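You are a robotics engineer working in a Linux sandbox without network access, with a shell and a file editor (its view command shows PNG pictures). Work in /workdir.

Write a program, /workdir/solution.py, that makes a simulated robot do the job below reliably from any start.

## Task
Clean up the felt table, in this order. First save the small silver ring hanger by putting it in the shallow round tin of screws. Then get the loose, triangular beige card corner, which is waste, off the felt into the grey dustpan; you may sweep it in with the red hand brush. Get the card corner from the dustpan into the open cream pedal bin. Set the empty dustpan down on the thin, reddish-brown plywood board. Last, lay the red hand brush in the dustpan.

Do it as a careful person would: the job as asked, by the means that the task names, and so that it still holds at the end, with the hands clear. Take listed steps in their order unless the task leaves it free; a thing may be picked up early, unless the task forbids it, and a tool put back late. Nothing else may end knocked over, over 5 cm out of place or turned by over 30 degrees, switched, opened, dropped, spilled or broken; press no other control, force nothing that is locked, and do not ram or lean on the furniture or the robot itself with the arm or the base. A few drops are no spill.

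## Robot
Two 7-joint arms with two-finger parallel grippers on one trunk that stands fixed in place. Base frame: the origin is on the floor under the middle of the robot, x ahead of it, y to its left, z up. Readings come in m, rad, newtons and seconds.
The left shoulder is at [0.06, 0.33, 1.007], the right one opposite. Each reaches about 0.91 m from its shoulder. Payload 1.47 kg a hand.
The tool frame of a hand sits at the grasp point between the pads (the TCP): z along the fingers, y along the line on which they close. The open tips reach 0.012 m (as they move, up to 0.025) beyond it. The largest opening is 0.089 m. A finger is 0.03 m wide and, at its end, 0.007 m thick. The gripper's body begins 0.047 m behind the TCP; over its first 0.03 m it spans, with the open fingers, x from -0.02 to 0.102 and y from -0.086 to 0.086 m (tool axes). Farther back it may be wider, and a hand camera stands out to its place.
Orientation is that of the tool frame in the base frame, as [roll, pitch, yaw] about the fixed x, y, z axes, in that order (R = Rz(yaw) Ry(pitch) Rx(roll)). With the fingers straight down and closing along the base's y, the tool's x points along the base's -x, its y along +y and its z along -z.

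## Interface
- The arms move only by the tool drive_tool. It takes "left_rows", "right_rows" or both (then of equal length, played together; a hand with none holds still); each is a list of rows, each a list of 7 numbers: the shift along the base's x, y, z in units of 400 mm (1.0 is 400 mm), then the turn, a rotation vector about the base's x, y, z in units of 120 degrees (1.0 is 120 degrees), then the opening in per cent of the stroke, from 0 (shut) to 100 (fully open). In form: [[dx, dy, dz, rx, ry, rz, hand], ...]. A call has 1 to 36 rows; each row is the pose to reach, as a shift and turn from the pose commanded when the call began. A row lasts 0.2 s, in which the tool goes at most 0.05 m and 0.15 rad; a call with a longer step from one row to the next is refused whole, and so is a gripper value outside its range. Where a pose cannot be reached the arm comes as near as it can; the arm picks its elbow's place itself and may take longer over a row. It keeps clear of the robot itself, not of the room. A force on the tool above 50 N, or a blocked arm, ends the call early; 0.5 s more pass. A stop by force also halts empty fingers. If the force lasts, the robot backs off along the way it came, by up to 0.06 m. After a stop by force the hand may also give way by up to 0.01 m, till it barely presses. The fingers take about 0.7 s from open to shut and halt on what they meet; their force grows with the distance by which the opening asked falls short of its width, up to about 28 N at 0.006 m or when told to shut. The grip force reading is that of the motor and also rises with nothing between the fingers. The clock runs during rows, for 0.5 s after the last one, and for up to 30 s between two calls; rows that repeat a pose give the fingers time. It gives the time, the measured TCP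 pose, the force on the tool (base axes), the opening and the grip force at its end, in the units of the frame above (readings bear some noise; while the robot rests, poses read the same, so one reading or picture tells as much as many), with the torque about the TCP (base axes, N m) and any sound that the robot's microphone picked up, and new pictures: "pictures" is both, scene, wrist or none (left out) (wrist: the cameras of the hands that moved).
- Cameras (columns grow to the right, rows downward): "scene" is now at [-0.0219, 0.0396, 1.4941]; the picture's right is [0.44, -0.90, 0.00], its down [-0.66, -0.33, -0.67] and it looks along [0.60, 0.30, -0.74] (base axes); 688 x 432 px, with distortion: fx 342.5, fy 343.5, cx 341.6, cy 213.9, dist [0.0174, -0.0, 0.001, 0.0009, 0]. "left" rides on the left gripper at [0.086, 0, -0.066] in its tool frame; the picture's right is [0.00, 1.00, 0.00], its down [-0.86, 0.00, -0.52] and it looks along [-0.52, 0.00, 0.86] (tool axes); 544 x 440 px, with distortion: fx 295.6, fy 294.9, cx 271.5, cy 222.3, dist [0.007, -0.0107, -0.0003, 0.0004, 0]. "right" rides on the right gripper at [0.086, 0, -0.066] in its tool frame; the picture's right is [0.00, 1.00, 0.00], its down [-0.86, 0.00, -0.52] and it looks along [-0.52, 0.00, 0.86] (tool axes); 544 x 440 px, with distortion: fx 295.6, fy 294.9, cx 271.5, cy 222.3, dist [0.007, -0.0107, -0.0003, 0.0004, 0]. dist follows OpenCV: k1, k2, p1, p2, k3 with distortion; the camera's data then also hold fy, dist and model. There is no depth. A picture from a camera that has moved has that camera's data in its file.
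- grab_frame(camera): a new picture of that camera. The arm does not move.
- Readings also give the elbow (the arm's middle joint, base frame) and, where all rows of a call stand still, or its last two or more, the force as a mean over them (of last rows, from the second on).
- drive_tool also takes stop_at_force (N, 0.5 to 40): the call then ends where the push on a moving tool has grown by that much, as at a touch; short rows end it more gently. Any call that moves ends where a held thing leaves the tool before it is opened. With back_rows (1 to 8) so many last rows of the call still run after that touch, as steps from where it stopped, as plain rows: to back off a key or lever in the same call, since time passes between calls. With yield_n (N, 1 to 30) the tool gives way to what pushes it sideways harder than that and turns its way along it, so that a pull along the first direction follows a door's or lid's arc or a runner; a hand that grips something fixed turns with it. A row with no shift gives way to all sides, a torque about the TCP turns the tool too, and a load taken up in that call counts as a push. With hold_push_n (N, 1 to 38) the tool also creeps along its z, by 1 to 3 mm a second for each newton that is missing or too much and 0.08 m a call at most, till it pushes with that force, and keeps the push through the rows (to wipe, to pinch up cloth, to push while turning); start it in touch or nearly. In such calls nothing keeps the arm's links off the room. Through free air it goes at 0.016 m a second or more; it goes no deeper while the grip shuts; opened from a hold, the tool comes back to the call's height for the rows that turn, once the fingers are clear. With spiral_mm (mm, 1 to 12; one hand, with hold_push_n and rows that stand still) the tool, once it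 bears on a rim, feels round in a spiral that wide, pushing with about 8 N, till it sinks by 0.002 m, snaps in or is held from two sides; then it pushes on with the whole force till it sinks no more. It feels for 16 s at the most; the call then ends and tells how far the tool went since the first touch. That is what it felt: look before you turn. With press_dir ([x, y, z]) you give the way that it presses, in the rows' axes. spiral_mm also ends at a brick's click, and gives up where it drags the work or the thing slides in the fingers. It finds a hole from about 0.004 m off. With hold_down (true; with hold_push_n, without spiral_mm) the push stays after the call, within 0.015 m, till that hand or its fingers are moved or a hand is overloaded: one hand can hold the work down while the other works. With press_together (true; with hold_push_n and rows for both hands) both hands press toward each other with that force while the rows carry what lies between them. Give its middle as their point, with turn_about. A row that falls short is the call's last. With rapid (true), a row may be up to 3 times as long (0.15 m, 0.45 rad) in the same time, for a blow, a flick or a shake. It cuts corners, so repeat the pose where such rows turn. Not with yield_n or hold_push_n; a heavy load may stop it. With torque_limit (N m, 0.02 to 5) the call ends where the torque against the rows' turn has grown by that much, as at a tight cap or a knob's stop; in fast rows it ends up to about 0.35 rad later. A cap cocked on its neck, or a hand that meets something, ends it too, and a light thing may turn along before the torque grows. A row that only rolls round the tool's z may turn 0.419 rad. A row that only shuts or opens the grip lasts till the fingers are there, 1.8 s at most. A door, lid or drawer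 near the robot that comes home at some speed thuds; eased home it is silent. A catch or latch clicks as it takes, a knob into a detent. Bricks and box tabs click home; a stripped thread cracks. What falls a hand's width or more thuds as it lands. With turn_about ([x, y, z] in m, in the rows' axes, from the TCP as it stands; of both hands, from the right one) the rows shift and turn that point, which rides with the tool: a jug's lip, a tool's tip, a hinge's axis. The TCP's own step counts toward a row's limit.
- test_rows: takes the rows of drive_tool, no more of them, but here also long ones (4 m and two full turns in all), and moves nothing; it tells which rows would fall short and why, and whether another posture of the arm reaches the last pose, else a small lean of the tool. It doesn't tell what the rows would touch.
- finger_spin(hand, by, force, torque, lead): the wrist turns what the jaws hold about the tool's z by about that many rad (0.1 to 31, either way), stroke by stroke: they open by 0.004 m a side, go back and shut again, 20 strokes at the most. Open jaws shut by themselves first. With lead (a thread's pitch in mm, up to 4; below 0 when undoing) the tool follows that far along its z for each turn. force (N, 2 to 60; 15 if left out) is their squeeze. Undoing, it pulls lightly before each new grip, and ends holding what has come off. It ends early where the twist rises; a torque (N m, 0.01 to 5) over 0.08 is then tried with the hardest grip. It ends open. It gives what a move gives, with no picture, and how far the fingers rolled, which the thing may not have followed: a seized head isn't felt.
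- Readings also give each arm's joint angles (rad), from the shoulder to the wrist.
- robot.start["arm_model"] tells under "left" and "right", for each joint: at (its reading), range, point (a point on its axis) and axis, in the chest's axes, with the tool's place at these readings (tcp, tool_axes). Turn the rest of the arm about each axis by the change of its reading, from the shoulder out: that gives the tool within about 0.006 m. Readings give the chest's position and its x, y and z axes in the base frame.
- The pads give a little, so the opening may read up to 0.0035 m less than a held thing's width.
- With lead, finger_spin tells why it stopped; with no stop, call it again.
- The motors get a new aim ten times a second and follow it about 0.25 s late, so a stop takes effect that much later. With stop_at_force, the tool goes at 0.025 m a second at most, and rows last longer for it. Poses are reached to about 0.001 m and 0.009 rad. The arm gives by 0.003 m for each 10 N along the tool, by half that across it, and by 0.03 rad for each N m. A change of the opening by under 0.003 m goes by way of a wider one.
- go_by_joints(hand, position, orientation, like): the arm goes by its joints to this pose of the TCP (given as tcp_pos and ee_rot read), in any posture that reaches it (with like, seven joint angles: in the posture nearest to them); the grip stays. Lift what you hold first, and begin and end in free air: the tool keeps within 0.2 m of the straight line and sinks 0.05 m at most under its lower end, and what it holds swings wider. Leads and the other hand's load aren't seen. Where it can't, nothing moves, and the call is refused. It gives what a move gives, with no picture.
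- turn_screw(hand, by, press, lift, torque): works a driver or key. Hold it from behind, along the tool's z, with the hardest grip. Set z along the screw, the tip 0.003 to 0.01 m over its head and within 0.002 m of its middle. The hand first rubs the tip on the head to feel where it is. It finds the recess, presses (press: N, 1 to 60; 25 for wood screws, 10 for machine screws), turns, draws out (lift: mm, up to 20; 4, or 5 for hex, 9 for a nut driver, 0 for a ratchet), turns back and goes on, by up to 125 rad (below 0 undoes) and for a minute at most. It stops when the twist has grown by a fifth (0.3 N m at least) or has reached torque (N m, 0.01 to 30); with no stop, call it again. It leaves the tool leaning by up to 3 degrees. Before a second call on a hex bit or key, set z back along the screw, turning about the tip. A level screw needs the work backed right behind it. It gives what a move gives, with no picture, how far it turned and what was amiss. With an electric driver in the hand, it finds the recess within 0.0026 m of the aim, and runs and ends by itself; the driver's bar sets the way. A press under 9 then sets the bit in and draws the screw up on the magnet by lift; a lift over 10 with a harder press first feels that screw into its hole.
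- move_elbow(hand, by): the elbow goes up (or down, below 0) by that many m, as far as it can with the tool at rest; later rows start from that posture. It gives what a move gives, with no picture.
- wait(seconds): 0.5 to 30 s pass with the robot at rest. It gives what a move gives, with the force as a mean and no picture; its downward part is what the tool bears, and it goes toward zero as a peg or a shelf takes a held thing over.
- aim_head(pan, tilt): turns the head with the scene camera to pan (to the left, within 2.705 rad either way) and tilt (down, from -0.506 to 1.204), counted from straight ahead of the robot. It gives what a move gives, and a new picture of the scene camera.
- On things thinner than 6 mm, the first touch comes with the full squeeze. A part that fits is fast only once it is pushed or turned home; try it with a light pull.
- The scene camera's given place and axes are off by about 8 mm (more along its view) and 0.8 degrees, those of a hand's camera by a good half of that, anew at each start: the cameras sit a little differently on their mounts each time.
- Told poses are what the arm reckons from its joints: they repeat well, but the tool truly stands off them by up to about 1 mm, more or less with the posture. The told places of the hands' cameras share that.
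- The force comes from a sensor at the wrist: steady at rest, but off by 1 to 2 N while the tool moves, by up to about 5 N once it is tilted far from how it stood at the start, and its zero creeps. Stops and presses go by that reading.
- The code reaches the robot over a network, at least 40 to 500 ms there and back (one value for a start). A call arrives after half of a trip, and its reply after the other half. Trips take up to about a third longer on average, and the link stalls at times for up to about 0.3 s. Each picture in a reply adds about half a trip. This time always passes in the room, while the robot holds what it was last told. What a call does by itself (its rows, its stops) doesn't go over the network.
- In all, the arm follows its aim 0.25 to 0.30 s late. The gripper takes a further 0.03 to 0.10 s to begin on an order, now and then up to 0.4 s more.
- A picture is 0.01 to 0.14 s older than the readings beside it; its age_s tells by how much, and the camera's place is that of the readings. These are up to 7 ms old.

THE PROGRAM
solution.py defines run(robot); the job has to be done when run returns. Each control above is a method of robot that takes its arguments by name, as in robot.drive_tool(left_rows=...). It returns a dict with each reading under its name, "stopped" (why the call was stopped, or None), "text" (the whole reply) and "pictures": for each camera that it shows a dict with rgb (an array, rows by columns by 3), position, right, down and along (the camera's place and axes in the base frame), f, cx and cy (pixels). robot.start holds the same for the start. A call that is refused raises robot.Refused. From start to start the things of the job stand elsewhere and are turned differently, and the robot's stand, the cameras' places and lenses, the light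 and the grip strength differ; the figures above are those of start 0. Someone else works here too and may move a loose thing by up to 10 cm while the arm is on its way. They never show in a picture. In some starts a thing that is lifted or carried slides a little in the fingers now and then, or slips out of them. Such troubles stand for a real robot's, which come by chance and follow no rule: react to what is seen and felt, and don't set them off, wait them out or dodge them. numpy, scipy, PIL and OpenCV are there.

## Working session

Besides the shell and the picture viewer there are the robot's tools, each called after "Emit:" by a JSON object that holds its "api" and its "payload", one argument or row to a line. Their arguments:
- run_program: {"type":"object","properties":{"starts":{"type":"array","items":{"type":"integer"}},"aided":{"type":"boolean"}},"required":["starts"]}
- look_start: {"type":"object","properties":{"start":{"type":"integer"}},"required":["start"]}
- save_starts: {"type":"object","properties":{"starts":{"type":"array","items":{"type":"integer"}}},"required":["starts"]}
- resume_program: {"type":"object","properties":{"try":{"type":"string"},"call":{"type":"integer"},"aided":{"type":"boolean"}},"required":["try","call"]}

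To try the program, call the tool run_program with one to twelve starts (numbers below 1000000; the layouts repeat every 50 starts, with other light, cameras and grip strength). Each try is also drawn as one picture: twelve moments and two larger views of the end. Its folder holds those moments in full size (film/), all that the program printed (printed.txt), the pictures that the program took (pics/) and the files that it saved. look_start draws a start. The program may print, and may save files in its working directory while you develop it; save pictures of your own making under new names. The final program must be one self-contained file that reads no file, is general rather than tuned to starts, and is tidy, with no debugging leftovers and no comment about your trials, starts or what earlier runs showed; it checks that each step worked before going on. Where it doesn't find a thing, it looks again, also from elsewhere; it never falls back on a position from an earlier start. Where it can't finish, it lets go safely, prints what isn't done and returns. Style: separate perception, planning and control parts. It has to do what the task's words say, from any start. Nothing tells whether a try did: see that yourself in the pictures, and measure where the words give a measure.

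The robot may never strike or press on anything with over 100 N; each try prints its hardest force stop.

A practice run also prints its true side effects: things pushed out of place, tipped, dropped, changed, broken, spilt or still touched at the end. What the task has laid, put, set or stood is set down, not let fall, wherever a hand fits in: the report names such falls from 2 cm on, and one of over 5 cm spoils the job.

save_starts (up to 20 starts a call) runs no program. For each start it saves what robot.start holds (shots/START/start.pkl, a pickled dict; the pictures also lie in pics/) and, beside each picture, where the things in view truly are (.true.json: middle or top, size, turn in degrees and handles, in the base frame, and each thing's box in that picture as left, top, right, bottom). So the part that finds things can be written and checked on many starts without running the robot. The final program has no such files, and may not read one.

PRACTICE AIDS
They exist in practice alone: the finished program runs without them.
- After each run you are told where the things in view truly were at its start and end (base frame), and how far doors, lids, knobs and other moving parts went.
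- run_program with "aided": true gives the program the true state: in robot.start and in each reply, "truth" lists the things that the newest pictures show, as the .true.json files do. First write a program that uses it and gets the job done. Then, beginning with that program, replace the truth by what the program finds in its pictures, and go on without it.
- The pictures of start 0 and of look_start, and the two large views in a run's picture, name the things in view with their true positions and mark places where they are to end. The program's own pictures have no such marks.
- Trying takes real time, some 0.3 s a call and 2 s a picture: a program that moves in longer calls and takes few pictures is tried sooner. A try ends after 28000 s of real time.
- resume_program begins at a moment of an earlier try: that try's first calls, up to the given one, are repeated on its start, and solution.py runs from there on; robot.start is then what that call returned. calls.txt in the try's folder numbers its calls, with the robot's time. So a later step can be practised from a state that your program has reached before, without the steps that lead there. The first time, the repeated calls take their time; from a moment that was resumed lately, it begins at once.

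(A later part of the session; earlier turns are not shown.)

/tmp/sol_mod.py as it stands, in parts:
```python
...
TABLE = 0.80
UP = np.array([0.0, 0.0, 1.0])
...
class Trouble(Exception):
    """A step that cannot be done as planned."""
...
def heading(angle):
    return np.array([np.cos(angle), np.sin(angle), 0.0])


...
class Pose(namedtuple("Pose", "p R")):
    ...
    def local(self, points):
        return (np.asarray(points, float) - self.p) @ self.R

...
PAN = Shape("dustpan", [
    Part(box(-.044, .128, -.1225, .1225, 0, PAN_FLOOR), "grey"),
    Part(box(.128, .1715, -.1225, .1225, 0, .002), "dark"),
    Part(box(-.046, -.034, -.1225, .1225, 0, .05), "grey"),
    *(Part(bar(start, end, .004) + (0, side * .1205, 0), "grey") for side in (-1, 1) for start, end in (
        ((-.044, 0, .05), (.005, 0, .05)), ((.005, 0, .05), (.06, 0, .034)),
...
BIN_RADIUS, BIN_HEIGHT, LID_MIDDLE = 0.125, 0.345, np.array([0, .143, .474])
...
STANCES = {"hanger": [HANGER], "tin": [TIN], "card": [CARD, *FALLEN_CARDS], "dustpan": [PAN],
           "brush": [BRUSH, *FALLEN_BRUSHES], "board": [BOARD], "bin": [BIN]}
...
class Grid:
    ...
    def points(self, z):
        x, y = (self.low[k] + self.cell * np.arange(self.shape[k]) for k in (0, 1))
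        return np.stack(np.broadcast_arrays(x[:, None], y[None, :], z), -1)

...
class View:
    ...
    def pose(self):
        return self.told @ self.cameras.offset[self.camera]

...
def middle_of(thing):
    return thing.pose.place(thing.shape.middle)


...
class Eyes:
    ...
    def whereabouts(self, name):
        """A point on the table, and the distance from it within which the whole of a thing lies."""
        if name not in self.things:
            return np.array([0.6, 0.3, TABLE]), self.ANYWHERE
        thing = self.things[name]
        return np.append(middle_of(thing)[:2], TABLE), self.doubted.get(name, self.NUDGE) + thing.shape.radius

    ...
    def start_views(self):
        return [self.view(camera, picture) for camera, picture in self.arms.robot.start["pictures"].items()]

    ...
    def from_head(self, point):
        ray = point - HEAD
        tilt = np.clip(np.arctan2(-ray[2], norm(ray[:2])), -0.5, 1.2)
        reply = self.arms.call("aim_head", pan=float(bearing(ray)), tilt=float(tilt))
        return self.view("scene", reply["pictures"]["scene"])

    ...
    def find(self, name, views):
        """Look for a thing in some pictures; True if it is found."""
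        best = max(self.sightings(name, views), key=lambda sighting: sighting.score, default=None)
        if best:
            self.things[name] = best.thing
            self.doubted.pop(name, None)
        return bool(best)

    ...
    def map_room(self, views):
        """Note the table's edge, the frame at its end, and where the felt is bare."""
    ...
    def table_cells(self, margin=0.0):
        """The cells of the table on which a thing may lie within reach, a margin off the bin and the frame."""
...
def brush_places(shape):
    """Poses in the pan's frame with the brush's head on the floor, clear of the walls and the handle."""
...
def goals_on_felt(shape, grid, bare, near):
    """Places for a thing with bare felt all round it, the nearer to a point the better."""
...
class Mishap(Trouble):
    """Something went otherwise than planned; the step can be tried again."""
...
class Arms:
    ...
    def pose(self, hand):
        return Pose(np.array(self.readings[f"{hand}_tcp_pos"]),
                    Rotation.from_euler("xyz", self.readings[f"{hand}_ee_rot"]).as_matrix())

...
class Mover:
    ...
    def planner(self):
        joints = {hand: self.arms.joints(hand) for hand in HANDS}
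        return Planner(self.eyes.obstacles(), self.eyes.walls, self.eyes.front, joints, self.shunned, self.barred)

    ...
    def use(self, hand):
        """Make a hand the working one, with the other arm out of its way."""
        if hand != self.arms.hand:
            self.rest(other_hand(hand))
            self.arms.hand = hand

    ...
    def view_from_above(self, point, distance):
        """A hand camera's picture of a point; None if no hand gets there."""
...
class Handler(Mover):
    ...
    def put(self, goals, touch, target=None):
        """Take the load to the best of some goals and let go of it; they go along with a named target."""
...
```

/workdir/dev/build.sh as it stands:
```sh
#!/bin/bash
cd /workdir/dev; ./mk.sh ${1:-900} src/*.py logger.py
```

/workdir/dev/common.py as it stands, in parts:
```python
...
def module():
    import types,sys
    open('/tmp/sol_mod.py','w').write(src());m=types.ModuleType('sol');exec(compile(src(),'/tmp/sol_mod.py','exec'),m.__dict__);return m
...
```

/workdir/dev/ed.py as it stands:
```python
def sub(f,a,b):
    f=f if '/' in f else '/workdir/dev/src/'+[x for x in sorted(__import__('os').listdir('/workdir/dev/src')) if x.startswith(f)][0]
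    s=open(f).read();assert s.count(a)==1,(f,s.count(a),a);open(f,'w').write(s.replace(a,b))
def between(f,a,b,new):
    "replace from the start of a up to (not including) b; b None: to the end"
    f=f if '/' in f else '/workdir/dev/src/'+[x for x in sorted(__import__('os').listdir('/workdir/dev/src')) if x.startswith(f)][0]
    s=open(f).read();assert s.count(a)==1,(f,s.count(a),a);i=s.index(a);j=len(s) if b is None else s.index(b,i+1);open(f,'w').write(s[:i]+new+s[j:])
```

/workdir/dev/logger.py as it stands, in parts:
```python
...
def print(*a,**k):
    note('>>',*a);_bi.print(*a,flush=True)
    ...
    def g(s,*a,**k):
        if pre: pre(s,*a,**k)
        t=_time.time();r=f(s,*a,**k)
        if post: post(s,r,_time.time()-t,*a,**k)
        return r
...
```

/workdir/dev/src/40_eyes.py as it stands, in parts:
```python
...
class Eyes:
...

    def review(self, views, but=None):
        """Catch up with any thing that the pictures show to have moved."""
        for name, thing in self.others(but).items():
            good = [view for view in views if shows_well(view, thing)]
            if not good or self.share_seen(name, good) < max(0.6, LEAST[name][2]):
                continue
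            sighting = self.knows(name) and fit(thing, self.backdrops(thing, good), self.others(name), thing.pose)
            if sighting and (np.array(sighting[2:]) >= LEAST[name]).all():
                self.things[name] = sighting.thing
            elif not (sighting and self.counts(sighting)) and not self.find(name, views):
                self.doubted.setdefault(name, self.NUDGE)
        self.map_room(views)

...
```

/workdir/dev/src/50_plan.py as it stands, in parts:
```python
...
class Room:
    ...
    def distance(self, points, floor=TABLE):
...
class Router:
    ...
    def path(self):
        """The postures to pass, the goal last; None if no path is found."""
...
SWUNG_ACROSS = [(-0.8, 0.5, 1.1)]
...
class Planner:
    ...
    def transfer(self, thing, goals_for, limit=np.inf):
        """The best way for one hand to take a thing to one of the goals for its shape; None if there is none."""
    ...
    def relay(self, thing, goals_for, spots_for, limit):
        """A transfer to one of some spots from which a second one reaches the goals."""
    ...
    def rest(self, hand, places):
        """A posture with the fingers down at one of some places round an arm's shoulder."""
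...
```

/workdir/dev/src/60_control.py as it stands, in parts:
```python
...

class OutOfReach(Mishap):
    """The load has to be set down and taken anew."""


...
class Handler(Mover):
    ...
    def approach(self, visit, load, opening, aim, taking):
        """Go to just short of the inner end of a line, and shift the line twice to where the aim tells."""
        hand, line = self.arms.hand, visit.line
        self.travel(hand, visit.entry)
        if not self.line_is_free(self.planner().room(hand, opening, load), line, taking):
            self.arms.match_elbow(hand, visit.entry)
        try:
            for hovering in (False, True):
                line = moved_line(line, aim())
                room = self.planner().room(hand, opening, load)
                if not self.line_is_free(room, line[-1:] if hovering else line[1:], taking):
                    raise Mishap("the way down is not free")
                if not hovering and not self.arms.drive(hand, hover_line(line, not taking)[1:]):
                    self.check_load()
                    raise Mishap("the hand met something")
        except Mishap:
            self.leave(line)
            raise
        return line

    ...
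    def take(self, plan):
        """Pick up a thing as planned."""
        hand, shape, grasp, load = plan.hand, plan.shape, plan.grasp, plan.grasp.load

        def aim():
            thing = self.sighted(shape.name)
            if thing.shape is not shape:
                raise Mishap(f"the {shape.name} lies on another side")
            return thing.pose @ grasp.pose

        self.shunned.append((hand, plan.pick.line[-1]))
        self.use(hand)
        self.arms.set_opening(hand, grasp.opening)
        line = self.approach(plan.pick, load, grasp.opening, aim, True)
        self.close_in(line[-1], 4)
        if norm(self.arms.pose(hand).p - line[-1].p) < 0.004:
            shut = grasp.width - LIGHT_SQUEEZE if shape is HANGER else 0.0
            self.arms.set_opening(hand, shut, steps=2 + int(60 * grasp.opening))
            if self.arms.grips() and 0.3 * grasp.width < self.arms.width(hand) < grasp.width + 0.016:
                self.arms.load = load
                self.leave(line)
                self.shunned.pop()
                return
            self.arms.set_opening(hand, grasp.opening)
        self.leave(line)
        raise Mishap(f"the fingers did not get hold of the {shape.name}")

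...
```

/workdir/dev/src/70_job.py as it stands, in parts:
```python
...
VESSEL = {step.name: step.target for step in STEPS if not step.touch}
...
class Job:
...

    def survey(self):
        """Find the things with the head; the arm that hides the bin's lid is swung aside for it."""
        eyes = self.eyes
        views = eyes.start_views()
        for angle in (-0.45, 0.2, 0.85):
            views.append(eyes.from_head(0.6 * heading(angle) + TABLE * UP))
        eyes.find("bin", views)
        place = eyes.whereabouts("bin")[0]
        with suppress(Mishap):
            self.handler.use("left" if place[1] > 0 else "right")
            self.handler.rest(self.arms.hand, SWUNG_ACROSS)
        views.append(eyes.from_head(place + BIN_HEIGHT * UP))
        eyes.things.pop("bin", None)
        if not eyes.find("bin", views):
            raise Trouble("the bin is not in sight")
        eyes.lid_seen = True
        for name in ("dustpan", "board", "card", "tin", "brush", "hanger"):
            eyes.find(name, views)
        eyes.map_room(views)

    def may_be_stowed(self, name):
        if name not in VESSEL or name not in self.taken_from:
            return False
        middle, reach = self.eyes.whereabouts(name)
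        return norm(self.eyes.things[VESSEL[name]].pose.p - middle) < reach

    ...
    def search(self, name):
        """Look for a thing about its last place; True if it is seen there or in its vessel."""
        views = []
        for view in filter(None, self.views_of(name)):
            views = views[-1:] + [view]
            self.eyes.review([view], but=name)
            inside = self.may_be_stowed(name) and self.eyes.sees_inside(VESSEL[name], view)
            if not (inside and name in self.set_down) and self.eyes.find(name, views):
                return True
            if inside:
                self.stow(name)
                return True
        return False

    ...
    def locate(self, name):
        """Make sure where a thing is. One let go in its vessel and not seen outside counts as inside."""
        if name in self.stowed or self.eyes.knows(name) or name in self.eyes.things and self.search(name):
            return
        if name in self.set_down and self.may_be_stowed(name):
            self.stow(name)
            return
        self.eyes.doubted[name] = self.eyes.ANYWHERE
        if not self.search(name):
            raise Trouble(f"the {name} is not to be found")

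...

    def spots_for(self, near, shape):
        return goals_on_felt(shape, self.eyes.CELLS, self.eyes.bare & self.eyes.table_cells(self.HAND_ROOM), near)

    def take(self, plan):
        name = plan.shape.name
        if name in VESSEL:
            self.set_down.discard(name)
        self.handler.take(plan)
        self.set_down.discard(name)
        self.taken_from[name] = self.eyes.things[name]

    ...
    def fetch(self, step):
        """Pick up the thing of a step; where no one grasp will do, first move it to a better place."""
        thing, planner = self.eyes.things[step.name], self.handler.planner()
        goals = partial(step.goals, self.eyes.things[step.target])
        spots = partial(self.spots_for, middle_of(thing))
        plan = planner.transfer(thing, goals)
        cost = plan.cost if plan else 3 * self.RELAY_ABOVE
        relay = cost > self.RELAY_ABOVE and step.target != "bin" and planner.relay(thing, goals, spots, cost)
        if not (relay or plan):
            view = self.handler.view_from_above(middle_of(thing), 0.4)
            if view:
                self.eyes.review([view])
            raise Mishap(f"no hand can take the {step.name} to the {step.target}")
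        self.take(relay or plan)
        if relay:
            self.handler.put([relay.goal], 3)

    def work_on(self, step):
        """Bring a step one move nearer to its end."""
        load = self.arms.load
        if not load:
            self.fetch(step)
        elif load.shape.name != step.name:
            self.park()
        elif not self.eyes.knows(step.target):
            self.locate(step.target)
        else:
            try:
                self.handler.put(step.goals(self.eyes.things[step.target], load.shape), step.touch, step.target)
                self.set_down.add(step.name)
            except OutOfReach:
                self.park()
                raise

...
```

```bash
cd /workdir; cp -r dev/src /tmp/src_031; cat > /tmp/e3.py <<'E'
import sys;sys.path.insert(0,'/workdir/dev')
from ed import *
between('70','    def survey(self):','    def may_be_stowed(self, name):','''    def survey(self):
        """Find the things with the head; the arm that hides the bin's lid is then swung aside for it."""
        eyes = self.eyes
        views = eyes.start_views()
        for angle in (-0.45, 0.2, 0.85):
            views.append(eyes.from_head(0.6 * heading(angle) + TABLE * UP))
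        eyes.find_all(views)
        place = eyes.whereabouts("bin")[0]
        with suppress(Mishap):
            self.handler.use("left" if place[1] > 0 else "right")
            self.handler.rest(self.arms.hand, SWUNG_ACROSS)
        eyes.find_all(views + [eyes.from_head(place + BIN_HEIGHT * UP)])
        if "bin" not in eyes.things:
            raise Trouble("the bin is not in sight")
        eyes.lid_seen = True

''')
sub('40','''    def review(self, views, but=None):''','''    def find_all(self, views):
        """Map the table anew, the larger things first."""
        self.things, self.front, self.walls = {}, None, []
        for name in ("bin", "dustpan", "board", "card", "tin", "brush", "hanger"):
            self.find(name, views)
        self.map_room(views)

    def review(self, views, but=None):''')
sub('70','''            self.eyes.review([view], but=name)
''','''            self.eyes.review([view], but=name)
            if name in VESSEL and name not in self.taken_from:
                self.locate("dustpan")
''')
sub('70','''        self.eyes.doubted[name] = self.eyes.ANYWHERE
''','''        if self.make_room(name, 0.06) and self.search(name):
            return
        self.eyes.doubted[name] = self.eyes.ANYWHERE
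''')
between('70','    def spots_for(self, near, shape):','    def take(self, plan):','''    def spots_for(self, near, shape, vacated=False):
        bare = (self.eyes.bare | vacated) & self.eyes.table_cells(self.HAND_ROOM)
        return goals_on_felt(shape, self.eyes.CELLS, bare, near)

    def look_round(self, point):
        """See from well above whether anything near a point has moved."""
        view = self.handler.view_from_above(point, 0.45)
        if view:
            self.eyes.review([view])

    def make_room(self, name, gap):
        """Move the dustpan aside if it is within a gap of a small thing on the felt; True if that is done."""
        thing, pan = self.eyes.things.get(name), self.eyes.things.get("dustpan")
        if self.arms.load or not (name in VESSEL and thing and pan) or thing.pose.p[2] > TABLE:
            return False
        column = middle_of(thing) + np.outer((0, 0.05), UP)
        if PAN.distance(pan.pose.local(column)).min() > gap:
            return False
        vacated = PAN.distance(pan.pose.local(self.eyes.CELLS.points(TABLE + 0.03))) < 0.05
        spots = [spot for spot in self.spots_for(middle_of(pan), PAN, vacated)
                 if PAN.distance(spot.pose.local(column)).min() > 0.09]
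        plan = self.handler.planner().transfer(pan, lambda shape: spots)
        if plan:
            self.take(plan)
            self.handler.put([plan.goal], 3)
            self.locate("dustpan")
        return bool(plan)

''')
between('70','        if not (relay or plan):','    def work_on(self, step):','''        if not (relay or plan) and self.make_room(step.name, 0.08):
            return
        try:
            if not (relay or plan):
                raise NoHold(f"no hand can take the {step.name} to the {step.target}")
            self.take(relay or plan)
        except NoHold:
            self.look_round(middle_of(thing))
            raise
        if relay:
            self.handler.put([relay.goal], 3)

''')
sub('70','''        if not load:
            self.fetch(step)
''','''        if not load:
            if not self.make_room(step.name, 0.035):
                self.fetch(step)
''')
sub('60','''class OutOfReach(Mishap):''','''class NoHold(Mishap):
    """A thing could not be taken; something may be in the way."""


class OutOfReach(Mishap):''')
sub('60','''raise Mishap(f"the fingers did not get hold''','''raise NoHold(f"the fingers did not get hold''')
sub('60','''raise Mishap("the hand met something")''','''raise NoHold("the hand met something")''')
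E
python3 /tmp/e3.py; dev/build.sh 1200; grep -n "def fetch" -A22 dev/src/70_job.py
```

```text
189:    def fetch(self, step):
190-        """Pick up the thing of a step; where no one grasp will do, first move it to a better place."""
191-        thing, planner = self.eyes.things[step.name], self.handler.planner()
192-        goals = partial(step.goals, self.eyes.things[step.target])
193-        spots = partial(self.spots_for, middle_of(thing))
194-        plan = planner.transfer(thing, goals)
195-        cost = plan.cost if plan else 3 * self.RELAY_ABOVE
196-        relay = cost > self.RELAY_ABOVE and step.target != "bin" and planner.relay(thing, goals, spots, cost)
197-        if not (relay or plan) and self.make_room(step.name, 0.08):
198-            return
199-        try:
200-            if not (relay or plan):
201-                raise NoHold(f"no hand can take the {step.name} to the {step.target}")
202-            self.take(relay or plan)
203-        except NoHold:
204-            self.look_round(middle_of(thing))
205-            raise
206-        if relay:
207-            self.handler.put([relay.goal], 3)
208-
209-    def work_on(self, step):
210-        """Bring a step one move nearer to its end."""
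211-        load = self.arms.load
```

Emit:
{"api": "run_program", "payload": {
  "starts": [108,109,113,114,115,116,117,118],
  "aided": true
}}

```text
start 108: the program ran to its end; ended at 239 s after 147 calls; force stops 0; side effects: none; picture: runs/032_start108/film.png
truly, at the start (base frame, m): picture hanger middle [0.539, 0.23, 0.807], turned 0.0 degrees; screw tin middle [0.52, -0.109, 0.807], turned -123.0 degrees; card corner middle [0.389, -0.264, 0.813], turned -59.0 degrees; dustpan middle [0.42, 0.138, 0.832], turned -90.0 degrees; pedal bin middle [0.363, 0.488, 0.972], turned -97.0 degrees; plywood backing board middle [0.825, 0.294, 0.802], turned 112.0 degrees; hand brush middle [0.689, 0.647, 0.839], turned 3.0 degrees; pedal bin lid middle [0.51, 0.469, 1.274], turned to 94.0 degrees (shut 0.0, open 94.0)
truly, at the end (base frame, m): picture hanger middle [0.528, -0.108, 0.813], turned -39.0 degrees; screw tin middle [0.52, -0.109, 0.807], turned -123.0 degrees; dustpan middle [0.821, 0.296, 0.836], turned 112.0 degrees; pedal bin middle [0.363, 0.488, 0.972], turned -97.0 degrees; plywood backing board middle [0.825, 0.294, 0.802], turned 112.0 degrees; hand brush middle [0.753, 0.376, 0.826], turned -4.0 degrees; pedal bin lid middle [0.51, 0.469, 1.274], turned to 94.0 degrees (shut 0.0, open 94.0); pedal middle [0.214, 0.507, 0.839], turned to -0.0 degrees (shut 0.0, open 6.0)
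truly, parts that move: pedal bin lid turns from 0 (shut) to 94 (open) degrees: 94 at the start, 94 to 94 on the way, 94 at the end; pedal turns from 0 (shut) to 6 (open) degrees: -0 at the start, -0 to -0 on the way, -0 at the end; stapler base turns from 170 (shut) to 0 (open) degrees: 0.2 at the start, 0.2 to 0.2 on the way, 0.2 at the end; stapler handle turns from 0 (shut) to 8 (open) degrees: -0 at the start, -0 to -0 on the way, -0 at the end
relay brush direct 4.6 None 0s
The table is cleaned up.

start 109: the program ran to its end; ended at 267 s after 150 calls; force stops 0; side effects: none; picture: runs/032_start109/film.png
truly, at the start (base frame, m): picture hanger middle [0.544, -0.572, 0.807], turned -45.0 degrees; screw tin middle [0.308, -0.901, 0.807], turned 70.0 degrees; card corner middle [0.221, -0.78, 0.813], turned 97.0 degrees; dustpan middle [0.394, -0.553, 0.832], turned -135.0 degrees; pedal bin middle [0.569, -0.251, 0.972], turned 144.0 degrees; plywood backing board middle [0.728, -0.799, 0.802], turned 130.0 degrees; pedal bin lid middle [0.482, -0.37, 1.274], turned to 94.0 degrees (shut 0.0, open 94.0)
truly, at the end (base frame, m): screw tin middle [0.308, -0.901, 0.807], turned 70.0 degrees; dustpan middle [0.727, -0.794, 0.836], turned 129.0 degrees; pedal bin middle [0.569, -0.251, 0.972], turned 144.0 degrees; plywood backing board middle [0.728, -0.799, 0.802], turned 130.0 degrees; hand brush middle [0.648, -0.716, 0.829], turned -1.0 degrees; pedal bin lid middle [0.482, -0.37, 1.274], turned to 94.0 degrees (shut 0.0, open 94.0)
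truly, parts that move: pedal bin lid turns from 0 (shut) to 94 (open) degrees: 94 at the start, 94 to 94 on the way, 94 at the end; pedal turns from 0 (shut) to 6 (open) degrees: -0 at the start, -0 to -0 on the way, -0 at the end; stapler base turns from 170 (shut) to 0 (open) degrees: 0.2 at the start, 0.2 to 0.2 on the way, 0.2 at the end; stapler handle turns from 0 (shut) to 8 (open) degrees: -0 at the start, -0 to -0 on the way, -0 at the end
Trying again: something has moved.
relay brush direct 4.8 None 0s
The table is cleaned up.

start 113: the program ran to its end; ended at 235 s after 152 calls; force stops 0; side effects: none; picture: runs/032_start113/film.png
truly, at the start (base frame, m): picture hanger middle [0.489, 0.28, 0.807], turned 0.0 degrees; screw tin middle [0.555, -0.143, 0.807], turned -58.0 degrees; card corner middle [0.305, -0.044, 0.813], turned -38.0 degrees; dustpan middle [0.37, 0.187, 0.832], turned -90.0 degrees; pedal bin middle [0.34, 0.51, 0.972], turned 0.0 degrees; plywood backing board middle [0.756, 0.259, 0.802], turned 15.0 degrees; hand brush middle [0.627, 0.49, 0.839], turned -6.0 degrees
truly, at the end (base frame, m): screw tin middle [0.555, -0.143, 0.807], turned -58.0 degrees; dustpan middle [0.749, 0.255, 0.836], turned 15.0 degrees; pedal bin middle [0.34, 0.51, 0.972], turned 0.0 degrees; plywood backing board middle [0.756, 0.259, 0.802], turned 15.0 degrees; hand brush middle [0.76, 0.297, 0.846], turned -44.0 degrees; pedal bin lid middle [0.34, 0.658, 1.274], turned to 94.0 degrees (shut 0.0, open 94.0); pedal middle [0.34, 0.36, 0.839], turned to -0.0 degrees (shut 0.0, open 6.0)
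truly, parts that move: pedal turns from 0 (shut) to 6 (open) degrees: -0 at the start, -0 to 1.1 on the way, -0 at the end; stapler handle turns from 0 (shut) to 8 (open) degrees: -0 at the start, -0 to -0 on the way, -0 at the end; pedal bin lid turns from 0 (shut) to 94 (open) degrees: 94 at the start, 94 to 94 on the way, 94 at the end; stapler base turns from 170 (shut) to 0 (open) degrees: 0.1 at the start, 0.1 to 0.1 on the way, 0.1 at the end
Trying again: the dustpan slipped out of the fingers.
Trying again: the dustpan slipped out of the fingers.
The table is cleaned up.

start 114: the program ran to its end; ended at 235 s after 150 calls; force stops 0; side effects: none; picture: runs/032_start114/film.png
truly, at the start (base frame, m): picture hanger middle [0.489, 0.48, 0.807], turned 0.0 degrees; screw tin middle [0.442, 0.097, 0.807], turned -27.0 degrees; card corner middle [0.401, -0.086, 0.813], turned -57.0 degrees; dustpan middle [0.37, 0.388, 0.832], turned -90.0 degrees; pedal bin middle [0.335, 0.726, 0.972], turned -172.0 degrees; plywood backing board middle [0.773, 0.507, 0.802], turned -106.0 degrees; hand brush middle [0.82, 0.846, 0.839], turned -155.0 degrees; pedal bin lid middle [0.356, 0.58, 1.274], turned to 94.0 degrees (shut 0.0, open 94.0)
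truly, at the end (base frame, m): picture hanger middle [0.449, 0.093, 0.813], turned -68.0 degrees; screw tin middle [0.442, 0.097, 0.807], turned -27.0 degrees; dustpan middle [0.772, 0.502, 0.836], turned 74.0 degrees; pedal bin middle [0.335, 0.726, 0.972], turned -172.0 degrees; plywood backing board middle [0.773, 0.507, 0.802], turned -106.0 degrees; hand brush middle [0.831, 0.522, 0.846], turned 164.0 degrees; pedal bin lid middle [0.356, 0.58, 1.274], turned to 94.0 degrees (shut 0.0, open 94.0)
truly, parts that move: pedal bin lid turns from 0 (shut) to 94 (open) degrees: 94 at the start, 94 to 94 on the way, 94 at the end; stapler handle turns from 0 (shut) to 8 (open) degrees: -0 at the start, -0 to -0 on the way, -0 at the end; stapler base turns from 170 (shut) to 0 (open) degrees: 0.2 at the start, 0.2 to 0.2 on the way, 0.2 at the end; pedal turns from 0 (shut) to 6 (open) degrees: -0 at the start, -0 to -0 on the way, -0 at the end
The table is cleaned up.

start 115: the program ran to its end; ended at 290 s after 173 calls; force stops 0; side effects: none; picture: runs/032_start115/film.png
truly, at the start (base frame, m): picture hanger middle [0.69, 0.18, 0.807], turned 0.0 degrees; screw tin middle [0.713, -0.233, 0.807], turned -109.0 degrees; card corner middle [0.591, -0.409, 0.813], turned -73.0 degrees; dustpan middle [0.57, 0.088, 0.832], turned -90.0 degrees; pedal bin middle [0.513, 0.468, 0.972], turned 167.0 degrees; plywood backing board middle [0.9, 0.15, 0.802], turned -90.0 degrees; hand brush middle [0.809, 0.483, 0.839], turned -139.0 degrees; pedal bin lid middle [0.481, 0.323, 1.274], turned to 94.0 degrees (shut 0.0, open 94.0)
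truly, at the end (base frame, m): screw tin middle [0.713, -0.233, 0.807], turned -109.0 degrees; dustpan middle [0.886, 0.135, 0.836], turned -90.0 degrees; pedal bin middle [0.513, 0.468, 0.972], turned 167.0 degrees; plywood backing board middle [0.9, 0.15, 0.802], turned -90.0 degrees; hand brush middle [0.921, 0.056, 0.847], turned 147.0 degrees; pedal bin lid middle [0.481, 0.323, 1.274], turned to 94.0 degrees (shut 0.0, open 94.0)
truly, parts that move: pedal bin lid turns from 0 (shut) to 94 (open) degrees: 94 at the start, 94 to 94 on the way, 94 at the end; stapler base turns from 170 (shut) to 0 (open) degrees: 0.2 at the start, 0.2 to 0.2 on the way, 0.2 at the end; stapler handle turns from 0 (shut) to 8 (open) degrees: -0 at the start, -0 to -0 on the way, -0 at the end; pedal turns from 0 (shut) to 6 (open) degrees: -0 at the start, -0 to -0 on the way, -0 at the end
relay hanger direct 5.3 left c1.7 g0.7 x0.01 lean 0 roll 0 3s
The table is cleaned up.

start 116: the program ran to its end; ended at 195 s after 131 calls; force stops 0; side effects: none; picture: runs/032_start116/film.png
truly, at the start (base frame, m): picture hanger middle [0.489, 0.28, 0.807], turned 0.0 degrees; screw tin middle [0.509, -0.139, 0.807], turned -85.0 degrees; card corner middle [0.406, -0.14, 0.813], turned 14.0 degrees; dustpan middle [0.37, 0.188, 0.832], turned -90.0 degrees; pedal bin middle [0.398, 0.565, 0.972], turned 78.0 degrees; plywood backing board middle [0.7, 0.25, 0.802], turned -90.0 degrees; hand brush middle [0.818, 0.587, 0.839], turned -57.0 degrees; pedal bin lid middle [0.253, 0.595, 1.274], turned to 94.0 degrees (shut 0.0, open 94.0)
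truly, at the end (base frame, m): picture hanger middle [0.516, -0.137, 0.813], turned -23.0 degrees; screw tin middle [0.509, -0.139, 0.807], turned -85.0 degrees; dustpan middle [0.696, 0.252, 0.836], turned 91.0 degrees; pedal bin middle [0.398, 0.565, 0.972], turned 78.0 degrees; plywood backing board middle [0.7, 0.25, 0.802], turned -90.0 degrees; hand brush middle [0.747, 0.292, 0.847], turned 165.0 degrees; pedal bin lid middle [0.253, 0.595, 1.274], turned to 94.0 degrees (shut 0.0, open 94.0)
truly, parts that move: pedal bin lid turns from 0 (shut) to 94 (open) degrees: 94 at the start, 94 to 94 on the way, 94 at the end; pedal turns from 0 (shut) to 6 (open) degrees: -0 at the start, -0 to -0 on the way, -0 at the end; stapler base turns from 170 (shut) to 0 (open) degrees: 0.2 at the start, 0.2 to 0.2 on the way, 0.2 at the end; stapler handle turns from 0 (shut) to 8 (open) degrees: -0 at the start, -0 to -0 on the way, -0 at the end
The table is cleaned up.

start 117: the program ran to its end; ended at 224 s after 132 calls; force stops 0; side effects: none; picture: runs/032_start117/film.png
truly, at the start (base frame, m): picture hanger middle [0.489, 0.33, 0.807], turned 0.0 degrees; screw tin middle [0.445, -0.064, 0.807], turned 167.0 degrees; card corner middle [0.281, -0.125, 0.813], turned 3.0 degrees; dustpan middle [0.37, 0.238, 0.832], turned -90.0 degrees; pedal bin middle [0.367, 0.601, 0.972], turned 165.0 degrees; plywood backing board middle [0.743, 0.344, 0.802], turned 7.0 degrees; hand brush middle [0.932, 0.649, 0.839], turned 157.0 degrees; pedal bin lid middle [0.328, 0.458, 1.274], turned to 94.0 degrees (shut 0.0, open 94.0)
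truly, at the end (base frame, m): picture hanger middle [0.45, -0.062, 0.813], turned -64.0 degrees; screw tin middle [0.445, -0.064, 0.807], turned 167.0 degrees; dustpan middle [0.74, 0.342, 0.836], turned -173.0 degrees; pedal bin middle [0.367, 0.601, 0.972], turned 165.0 degrees; plywood backing board middle [0.743, 0.344, 0.802], turned 7.0 degrees; hand brush middle [0.731, 0.328, 0.846], turned 141.0 degrees; pedal bin lid middle [0.328, 0.458, 1.274], turned to 94.0 degrees (shut 0.0, open 94.0)
truly, parts that move: pedal bin lid turns from 0 (shut) to 94 (open) degrees: 94 at the start, 94 to 94 on the way, 94 at the end; stapler base turns from 170 (shut) to 0 (open) degrees: 0.2 at the start, 0.2 to 0.2 on the way, 0.2 at the end; stapler handle turns from 0 (shut) to 8 (open) degrees: -0 at the start, -0 to -0 on the way, -0 at the end; pedal turns from 0 (shut) to 6 (open) degrees: -0 at the start, -0 to -0 on the way, -0 at the end
relay brush direct 4.3 None 0s
The table is cleaned up.

start 118: the program ran to its end; ended at 250 s after 130 calls; force stops 0; side effects: none; picture: runs/032_start118/film.png
truly, at the start (base frame, m): picture hanger middle [0.489, 0.48, 0.807], turned 0.0 degrees; screw tin middle [0.537, 0.093, 0.807], turned -169.0 degrees; card corner middle [0.228, 0.114, 0.813], turned -175.0 degrees; dustpan middle [0.37, 0.388, 0.832], turned -90.0 degrees; pedal bin middle [0.324, 0.745, 0.972], turned 82.0 degrees; plywood backing board middle [0.7, 0.45, 0.802], turned -90.0 degrees; hand brush middle [0.872, 0.75, 0.839], turned -153.0 degrees
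truly, at the end (base frame, m): picture hanger middle [0.54, 0.091, 0.813], turned -62.0 degrees; screw tin middle [0.537, 0.093, 0.807], turned -169.0 degrees; dustpan middle [0.702, 0.45, 0.836], turned 90.0 degrees; pedal bin middle [0.324, 0.745, 0.972], turned 82.0 degrees; plywood backing board middle [0.7, 0.45, 0.802], turned -90.0 degrees; hand brush middle [0.735, 0.484, 0.846], turned 149.0 degrees; pedal bin lid middle [0.178, 0.767, 1.274], turned to 94.0 degrees (shut 0.0, open 94.0)
truly, parts that move: stapler handle turns from 0 (shut) to 8 (open) degrees: -0 at the start, -0 to -0 on the way, -0 at the end; stapler base turns from 170 (shut) to 0 (open) degrees: 0.2 at the start, 0.2 to 0.2 on the way, 0.2 at the end; pedal turns from 0 (shut) to 6 (open) degrees: -0 at the start, -0 to -0 on the way, -0 at the end; pedal bin lid turns from 0 (shut) to 94 (open) degrees: 94 at the start, 94 to 94 on the way, 94 at the end
The table is cleaned up.
```

```bash
cd /workdir; python3 dev/verdict.py 031 032; grep -n -A26 "take dustpan" runs/032_start113/log.txt | grep -v "^--" | cut -c1-250 | head -70
```

```text
031_start101 hang(1 5 z13 y38 t50) card(2 4 z37 y55 t0) dust(4 -2 z36 y-180 t0) brus(16 14 z46 y-44 t1)
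031_start102 hang(2 -2 z11 y-159 t2) card(59 -33 z27 y-97 t90) dust(-5 0 z36 y-1 t0) brus(34 -36 z46 y60 t0)
031_start103 hang(-2 -3 z13 y150 t30) card(33 -8 z37 y-21 t0) dust(2 0 z36 y-179 t0) brus(16 -18 z46 y44 t1)
031_start104 hang(-1 4 z12 y22 t13) card(14 -54 z37 y-103 t0) dust(0 0 z36 y-180 t0) brus(22 -12 z46 y46 t1)
031_start105 hang(-4 6 z13 y80 t50) card(18 -6 z38 y-35 t0) dust(4 -0 z36 y179 t0) brus(20 13 z46 y-44 t0)
031_start106 hang(2 1 z11 y-42 t2) card(-7 -68 z37 y-163 t0) dust(2 -5 z36 y-179 t0) brus(18 -19 z46 y44 t1)
031_start107 hang(-2 6 z13 y99 t50) card(-15 -28 z37 y170 t0) dust(3 2 z36 y1 t0) brus(25 21 z46 y-45 t1)
031_start108 hang(-295 -169 z7 y123 t2) card(743 117 z13 y38 t0) dust(-4 338 z32 y156 t0) brus(-489 159 z39 y95 t0)
031_start109 hang(-4 -9 z13 y-166 t25) card(2 20 z37 y8 t0) dust(5 -3 z36 y0 t0) brus(81 -36 z47 y120 t1)
031_start110 hang(-1 -2 z13 y145 t31) card(17 26 z37 y-13 t0) dust(-0 -4 z36 y-179 t0) brus(58 -38 z42 y29 t81)
031_start111 hang(4 4 z13 y-5 t50) card(-27 -38 z37 y165 t0) dust(-0 -1 z36 y-180 t0) brus(43 12 z47 y-43 t2)
031_start112 hang(-2 4 z13 y25 t26) card(23 -53 z37 y-85 t0) dust(1 1 z36 y179 t0) brus(17 16 z46 y-44 t1)
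032_start108 hang(-5 6 z13 y84 t50) card(-17 12 z37 y68 t0) dust(3 3 z36 y0 t0) brus(100 33 z26 y-116 t80)
032_start109 hang(-4 -9 z13 y-169 t24) card(-25 -50 z37 y-141 t0) dust(4 -2 z36 y-1 t0) brus(110 12 z29 y-130 t88)
032_start113 hang(1 10 z13 y68 t50) card(-9 -19 z37 y-36 t0) dust(-8 -2 z36 y0 t0) brus(21 38 z46 y-59 t0)
032_start114 hang(8 -0 z13 y-41 t50) card(-14 -56 z37 y-131 t0) dust(5 0 z36 y-180 t0) brus(35 -51 z46 y90 t0)
032_start115 hang(1 11 z13 y83 t50) card(-38 -56 z37 y-168 t0) dust(15 -14 z36 y0 t0) brus(79 35 z47 y-123 t0)
032_start116 hang(-1 7 z13 y62 t50) card(-41 19 z37 y74 t0) dust(-2 -4 z36 y-179 t0) brus(39 -52 z47 y74 t1)
032_start117 hang(-4 -3 z13 y129 t20) card(6 -19 z27 y156 t90) dust(-3 -2 z36 y-180 t0) brus(11 13 z46 y-46 t1)
032_start118 hang(-3 3 z13 y107 t50) card(4 -70 z37 y-153 t0) dust(0 2 z36 y-180 t0) brus(34 -33 z46 y59 t1)
125:===== take dustpan None
126- 77  132.5 drive l p[0.339 0.485 1.242] w0.0296 g0 F[0.3 0.  0.4] 
127-  route 2 0.03 [0.08  0.057] 0.2s
128- 78  134.5 go_by l p[0.4   0.372 1.246] w0.0296 g0 F[-0.3  0.2  0. ] 
129- 79  135.7 go_by l p[0.484 0.246 1.107] w0.0296 g0 F[0.  0.3 0.6] 
130- 80  136.9 go_by l p[0.493 0.158 0.949] w0.0296 g0 F[-0.2 -0.1  0.2] 
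131- 81    0.0 grab_ left
132-  find dustpan 4/0
133- 82  139.3 drive l p[0.494 0.158 0.875] w0.0296 g0 F[-0.4 -0.3  0.2] 
134- 83    0.0 grab_ left
135-  find dustpan 3/0
136- 84  141.8 drive l p[0.493 0.158 0.834] w0.0296 g0 F[-0.4 -0.2  0.8] 
137- 85  143.6 drive l p[0.493 0.158 0.834] w0.0029 g20 F[-0.1 -0.5  0.3] 
138- 86  145.3 drive l p[0.493 0.158 0.95 ] w0.0000 g18 F[-0.4  0.1  0.7]  SOUND ['heard: click'] [dustpan (0.386, 0.198, 0.832, -94.0, 0) rel[-0.069  0.107  0.103]]
139->> Trying again: the dustpan slipped out of the fingers.
140-===== look dustpan None
141- 87    0.0 grab_ left
142-  find dustpan 4/0
143-  transfer left c0.5 g0.0 x0.03 lean 15 roll 0 0.6s
144:===== take dustpan None
145- 88  147.3 drive l p[0.493 0.158 0.95 ] w0.0299 g0 F[-0.4  0.   0.3] 
146- 89  148.6 go_by l p[0.493 0.157 0.947] w0.0299 g0 F[-0.1 -0.1  0.6] 
147- 90  149.9 go_by l p[0.493 0.155 0.945] w0.0299 g0 F[-0.2 -0.1  0.1] 
148- 91  151.2 go_by l p[0.493 0.154 0.944] w0.0299 g0 F[ 0.1 -0.1  0.1] 
149- 92  152.5 go_by l p[0.494 0.154 0.944] w0.0299 g0 F[-0.1 -0.4  0.2] 
150- 93  153.8 go_by l p[0.497 0.154 0.944] w0.0299 g0 F[0.  0.2 0.7] 
151- 94  155.0 go_by l p[0.499 0.155 0.945] w0.0299 g0 F[-0.3 -0.1  0.4] 
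152- 95  156.3 go_by l p[0.503 0.156 0.946] w0.0299 g0 F[-0.4 -0.2  0.7] 
153- 96  157.6 go_by l p[0.508 0.156 0.95 ] w0.0299 g0 F[-0.2 -0.3  0.2] 
154- 97    0.0 grab_ left
155-  find dustpan 6/0
156- 98  159.2 drive l p[0.509 0.157 0.873] w0.0299 g0 F[-0.4 -0.5  0.6] 
157- 99    0.0 grab_ left
158-  find dustpan 5/0
159-100  161.6 drive l p[0.51  0.158 0.835] w0.0299 g0 F[-0.3 -0.1  0.5] 
160-101  163.2 drive l p[0.509 0.158 0.835] w0.0029 g21 F[-1.1  0.   0.7]  [dustpan (0.39, 0.198, 0.832, -94.0, 0) rel[ 0.031 -0.122  0.011]]
161-102  165.3 drive l p[0.509 0.159 0.948] w0.0000 g18 F[ 0.1 -0.5  0.4] STOP stopped in row 6 (left hand): the held thing left the tool; the commanded pose is now the measured one [dustpan (0.394, 0.203, 0.832, -95.0, 0) rel[ 0.006 -0.118  0.122]]
162->> Trying again: the dustpan slipped out of the fingers.
163-===== look dustpan None
164-103    0.0 grab_ left
165-  find dustpan 5/0
166-  transfer left c0.5 g0.0 x0.03 lean 15 roll 0 0.4s
167:===== take dustpan None
168-104  167.0 drive l p[0.509 0.159 0.948] w0.0299 g0 F[-0.1 -0.4  0.5] 
169-105  168.3 go_by l p[0.507 0.159 0.946] w0.0299 g0 F[-0.2 -0.4  0.4] 
170-106  169.6 go_by l p[0.505 0.159 0.944] w0.0299 g0 F[-0.1 -0.2  0.3] 
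171-107  170.9 go_by l p[0.506 0.16  0.943] w0.0299 g0 F[ 0.1 -0.3  0.4] 
172-108  172.2 go_by l p[0.506 0.159 0.943] w0.0299 g0 F[-0.5 -0.4  0.6] 
173-109  173.5 go_by l p[0.507 0.159 0.943] w0.0299 g0 F[-0.1 -0.1  0.5] dq[-0.18 -0.01  0.18  0.   -0.02 -0.    0.01] 
174-110  174.8 go_by l p[0.51  0.161 0.945] w0.0299 g0 F[-0.1 -0.5  0.4] 
175-111  176.1 go_by l p[0.513 0.162 0.947] w0.0299 g0 F[-0.2  0.1  0.1] 
176-112  177.4 go_by l p[0.517 0.165 0.95 ] w0.0299 g0 F[-0.4  0.2  0.5] 
177-113    0.0 grab_ left
178-  find dustpan 4/-0
179-114  179.1 drive l p[0.515 0.163 0.874] w0.0299 g0 F[0.1 0.  0.5] 
180-115    0.0 grab_ left
181-  find dustpan 5/-1
182-116  181.5 drive l p[0.515 0.161 0.834] w0.0299 g0 F[0.1 0.1 1.1] 
183-117  183.3 drive l p[0.515 0.16  0.834] w0.0032 g20 F[-0.3 -0.7  0.5]  [dustpan (0.397, 0.204, 0.832, -96.0, 0) rel[-0.031  0.122 -0.006]]
184-118  185.2 drive l p[0.516 0.161 0.949] w0.0032 g20 F[-0.4 -0.5 -1.8]  [dustpan (0.398, 0.205, 0.944, -96.0, 1) rel[-0.031  0.122 -0.005]]
185-===== put dustpan board
186-119  186.6 go_by l p[0.613 0.237 0.948] w0.0032 g21 F[-1.1 -0.4 -1.3]  [dustpan (0.495, 0.193, 0.951, -55.0, 3) rel[-0.032  0.122 -0.004]]
187-120  188.1 go_by l p[0.692 0.318 0.951] w0.0032 g21 F[ 0.1 -0.3 -2.4]  [dustpan (0.625, 0.213, 0.951, -18.0, 4) rel[-0.032  0.121 -0.004]]
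188-121  189.4 go_by l p[0.752 0.384 0.953] w0.0032 g20 F[ 0.  -0.4 -1.6]  [dustpan (0.752, 0.259, 0.949, 15.0, 1) rel[-0.032  0.12  -0.004]]
189-122    0.0 grab_ left
190-  find board NO
191-123  191.1 aim_h 
192-  find board 3/0
193-124  192.7 drive l p[0.749 0.381 0.878] w0.0032 g20 F[-0.2 -0.1 -1.8]  [dustpan (0.751, 0.256, 0.873, 15.0, 1) rel[-0.032  0.121 -0.004]]
```

```bash
cd /workdir; python3 - <<'E'
import cv2,glob,numpy as np
ims=[]
for r in ('032_start108','032_start109','030_start85','031_start110'):
    f=sorted(glob.glob('/workdir/runs/%s/pics/*scene.png'%r))[-1];im=cv2.imread(f);im=cv2.resize(im[130:300,230:460],None,fx=3,fy=3,interpolation=cv2.INTER_CUBIC);cv2.putText(im,r,(5,20),0,.6,(0,255,255),1);ims.append(im)
cv2.imwrite('/workdir/view/a.png',np.vstack([np.hstack(ims[:2]),np.hstack(ims[2:])]))
E
grep -n -A30 "take brush" runs/032_start109/log.txt | grep -v "go_by" | cut -c1-220 | tail -22;  grep -n "transfer" runs/032_start109/log.txt runs/032_start108/log.txt runs/031_start110/log.txt | cut -c1-200 | awk -F: '{a[$1]=$0} END{for(k in a)print a[k]}'
```

```text
207-131  235.0 drive r p[ 0.788 -0.414  0.89 ] w0.0460 g0 F[ 0.1 -0.2 -0.1] 
208-132    0.0 grab_ right
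209-  find brush 3/-1
210-133  238.9 drive r p[ 0.801 -0.37   0.866] w0.0456 g0 F[-0.1  0.  -0.7] 
211-134  241.1 drive r p[ 0.801 -0.37   0.865] w0.0220 g28 F[ 0.2  0.6 -0.6]  [brush (0.885, -0.384, 0.839, -8.0, 27) rel[0.075 0.017 0.045]]
212-135  243.5 drive r p[ 0.796 -0.44   0.982] w0.0220 g28 F[-0.1  0.1 -2.9]  [brush (0.88, -0.453, 0.954, -8.0, 27) rel[0.075 0.017 0.046]]
213-===== put brush dustpan
216-138    0.0 grab_ right [brush (0.64, -0.717, 0.915, -1.0, 89)]
217-  find dustpan 1/0
218-139  248.5 drive r p[ 0.565 -0.686  0.874] w0.0220 g27 F[-0.7 -0.2  1.1]  [brush (0.647, -0.712, 0.849, -2.0, 89) rel[0.075 0.017 0.046]]
219-140    0.0 grab_ right
220-  find dustpan NO
221-141  251.1 aim_h 
222-  find dustpan 5/0
223-142  254.0 drive r p[ 0.564 -0.689  0.842] w0.0220 g28 F[-0.6 -0.1  0.6] STOP stopped in row 3 (right hand): the force on the tool changed by as much as was asked; the commanded pose now l [brush (0.646, -0.714, 0.83
224-143  255.5 drive r p[ 0.565 -0.69   0.841] w0.0220 g28 F[ 0.  -0.1  1.1] STOP stopped in row 2 (right hand): the force on the tool changed by as much as was asked; the commanded pose now l [brush (0.647, -0.716, 0.83
225-144  257.4 drive r p[ 0.564 -0.69   0.841] w0.0416 g0 F[ 0.   0.3 -0.1]  [brush (0.648, -0.716, 0.829, -1.0, 88) rel[0.08  0.018 0.033]]
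226-145  259.4 drive r p[ 0.565 -0.691  0.947] w0.0416 g0 F[ 0.2 -0.1 -0.1] 
227-===== look brush None
228-146    0.0 grab_ right
229-  find brush** 42/-1
230-===== end None None
runs/032_start109/log.txt:199:  transfer None 0.2s
runs/032_start108/log.txt:180:  transfer None 0.4s
runs/031_start110/log.txt:196:  transfer left c2.3 g0.3 x0.04 lean 41 roll 30 0.9s
```

View /workdir/view/a.png

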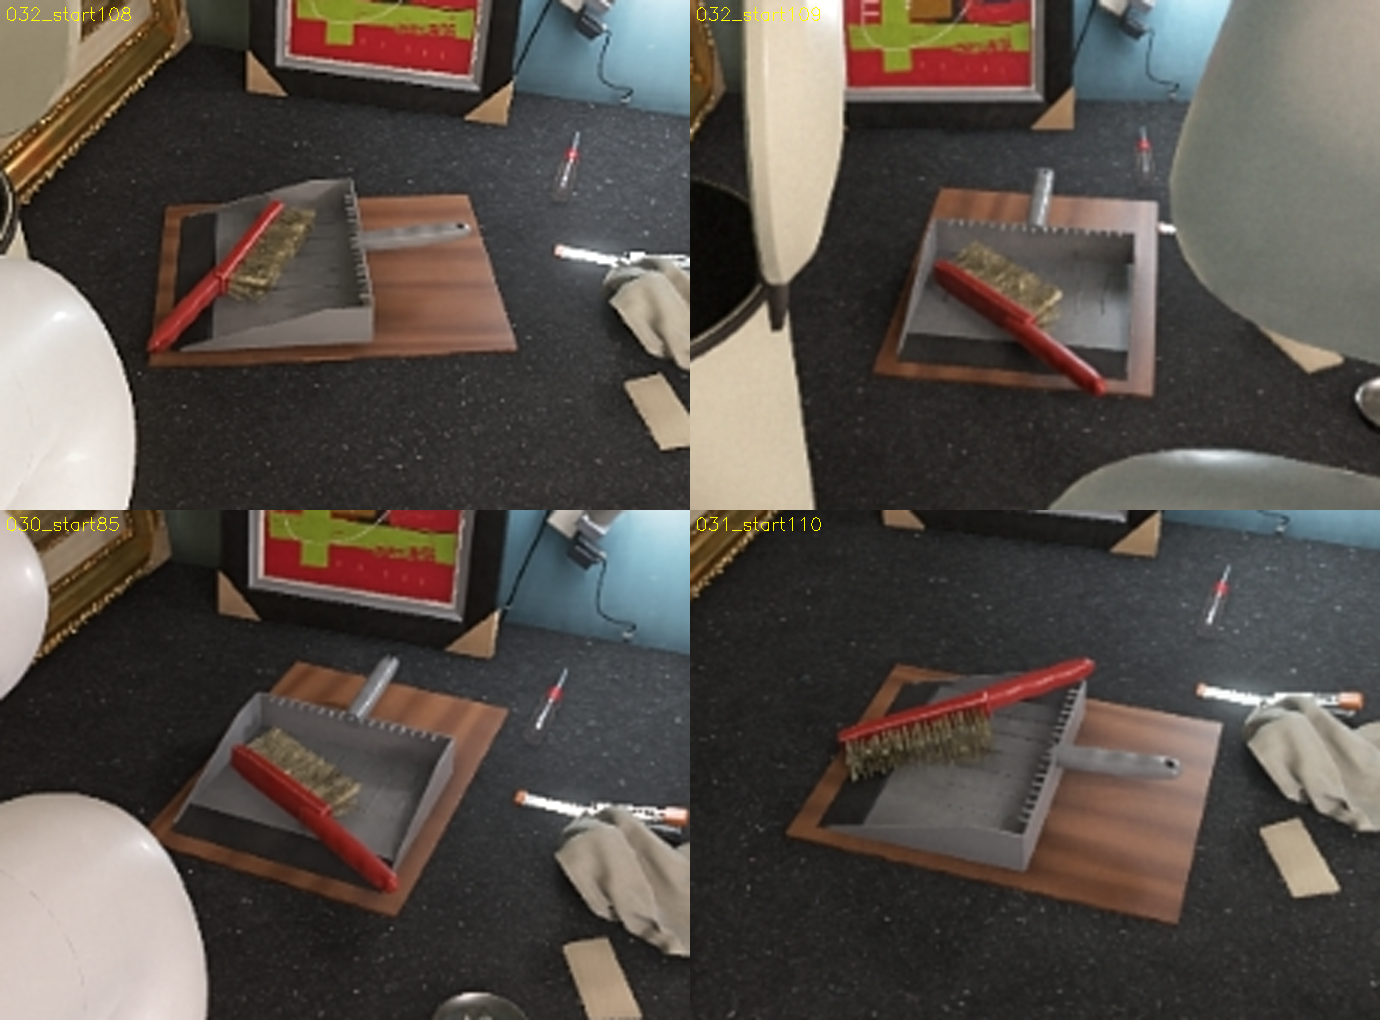

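```bash
cd /workdir; cat > /tmp/t.py <<'E'
import sys;sys.path.insert(0,'/workdir/dev')
from common import *
S=module()
for k,sh in enumerate(S.STANCES['brush']):
    print(k,[('%.0f'%np.degrees(g.pose.yaw),*(1000*g.pose.place(sh.middle)[:2]).round().astype(int).tolist(),round(float(g.cost),1)) for g in S.brush_places(sh)][:26:2 if k==0 else 1])
E
OMP_NUM_THREADS=1 timeout 100 python3 /tmp/t.py; python3 dev/verdict.py 02[3-9] 03 | grep -E "t(7|8|9)[0-9]\)( |$)?$|t(7|8|9)[0-9]\) (tin|bin|board)" | sed -E 's/hang.*dust/ dust/' 
```

```text
0 [('-45', 20, 15, 0.3), ('60', 35, -30, 0.4), ('60', 20, -30, 0.4), ('-45', 20, 30, 0.5), ('75', 35, -45, 0.5), ('-90', 35, 45, 0.5), ('75', 50, -45, 0.6), ('105', 50, -45, 0.6), ('-90', 50, 45, 0.6), ('120', 80, -30, 0.6), ('105', 65, -45, 0.6), ('120', 80, -45, 0.7), ('135', 95, -15, 0.7)]
1 [('120', 95, -30, 0.8), ('135', 110, -15, 0.9), ('120', 110, -30, 0.9), ('135', 110, -30, 0.9), ('-150', 110, 15, 1.1), ('-150', 110, 30, 1.1), ('-165', 110, 0, 1.4), ('-165', 110, -15, 1.5)]
2 [('-120', 95, 30, 0.8), ('-135', 110, 15, 0.9), ('-120', 110, 30, 0.9), ('-135', 110, 30, 0.9), ('150', 110, -15, 1.1), ('150', 110, -30, 1.1), ('165', 110, 0, 1.4), ('165', 110, -15, 1.5)]
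3 [('135', 95, -15, 0.8), ('-135', 95, 15, 0.8), ('135', 95, -30, 0.9), ('-135', 95, 30, 0.9), ('150', 110, 0, 1.2), ('-150', 110, 0, 1.2), ('150', 110, -15, 1.2), ('-150', 110, -15, 1.2)]
023_start26  dust(-4 -4 z36 y-180 t0) brus(48 -391 z18 y-165 t90)
024_start35  dust(-4 -1 z36 y-179 t0) brus(-54 -312 z18 y130 t90)
025_start35  dust(0 -1 z36 y-180 t0) brus(100 34 z26 y-116 t80)
025_start8  dust(-1 1 z36 y-1 t0) brus(110 23 z29 y-135 t89)
026_start57  dust(4 -2 z36 y1 t0) brus(22 11 z46 y-57 t77)
026_start58  dust(2 3 z36 y0 t0) brus(99 33 z26 y-116 t80)
028_start73  dust(5 -2 z36 y-180 t0) brus(20 -24 z44 y69 t78)
030_start85  dust(-1 -0 z36 y-179 t0) brus(100 26 z26 y-117 t80)
031_start110  dust(-0 -4 z36 y-179 t0) brus(58 -38 z42 y29 t81)
032_start108  dust(3 3 z36 y0 t0) brus(100 33 z26 y-116 t80)
032_start109  dust(4 -2 z36 y-1 t0) brus(110 12 z29 y-130 t88)
```

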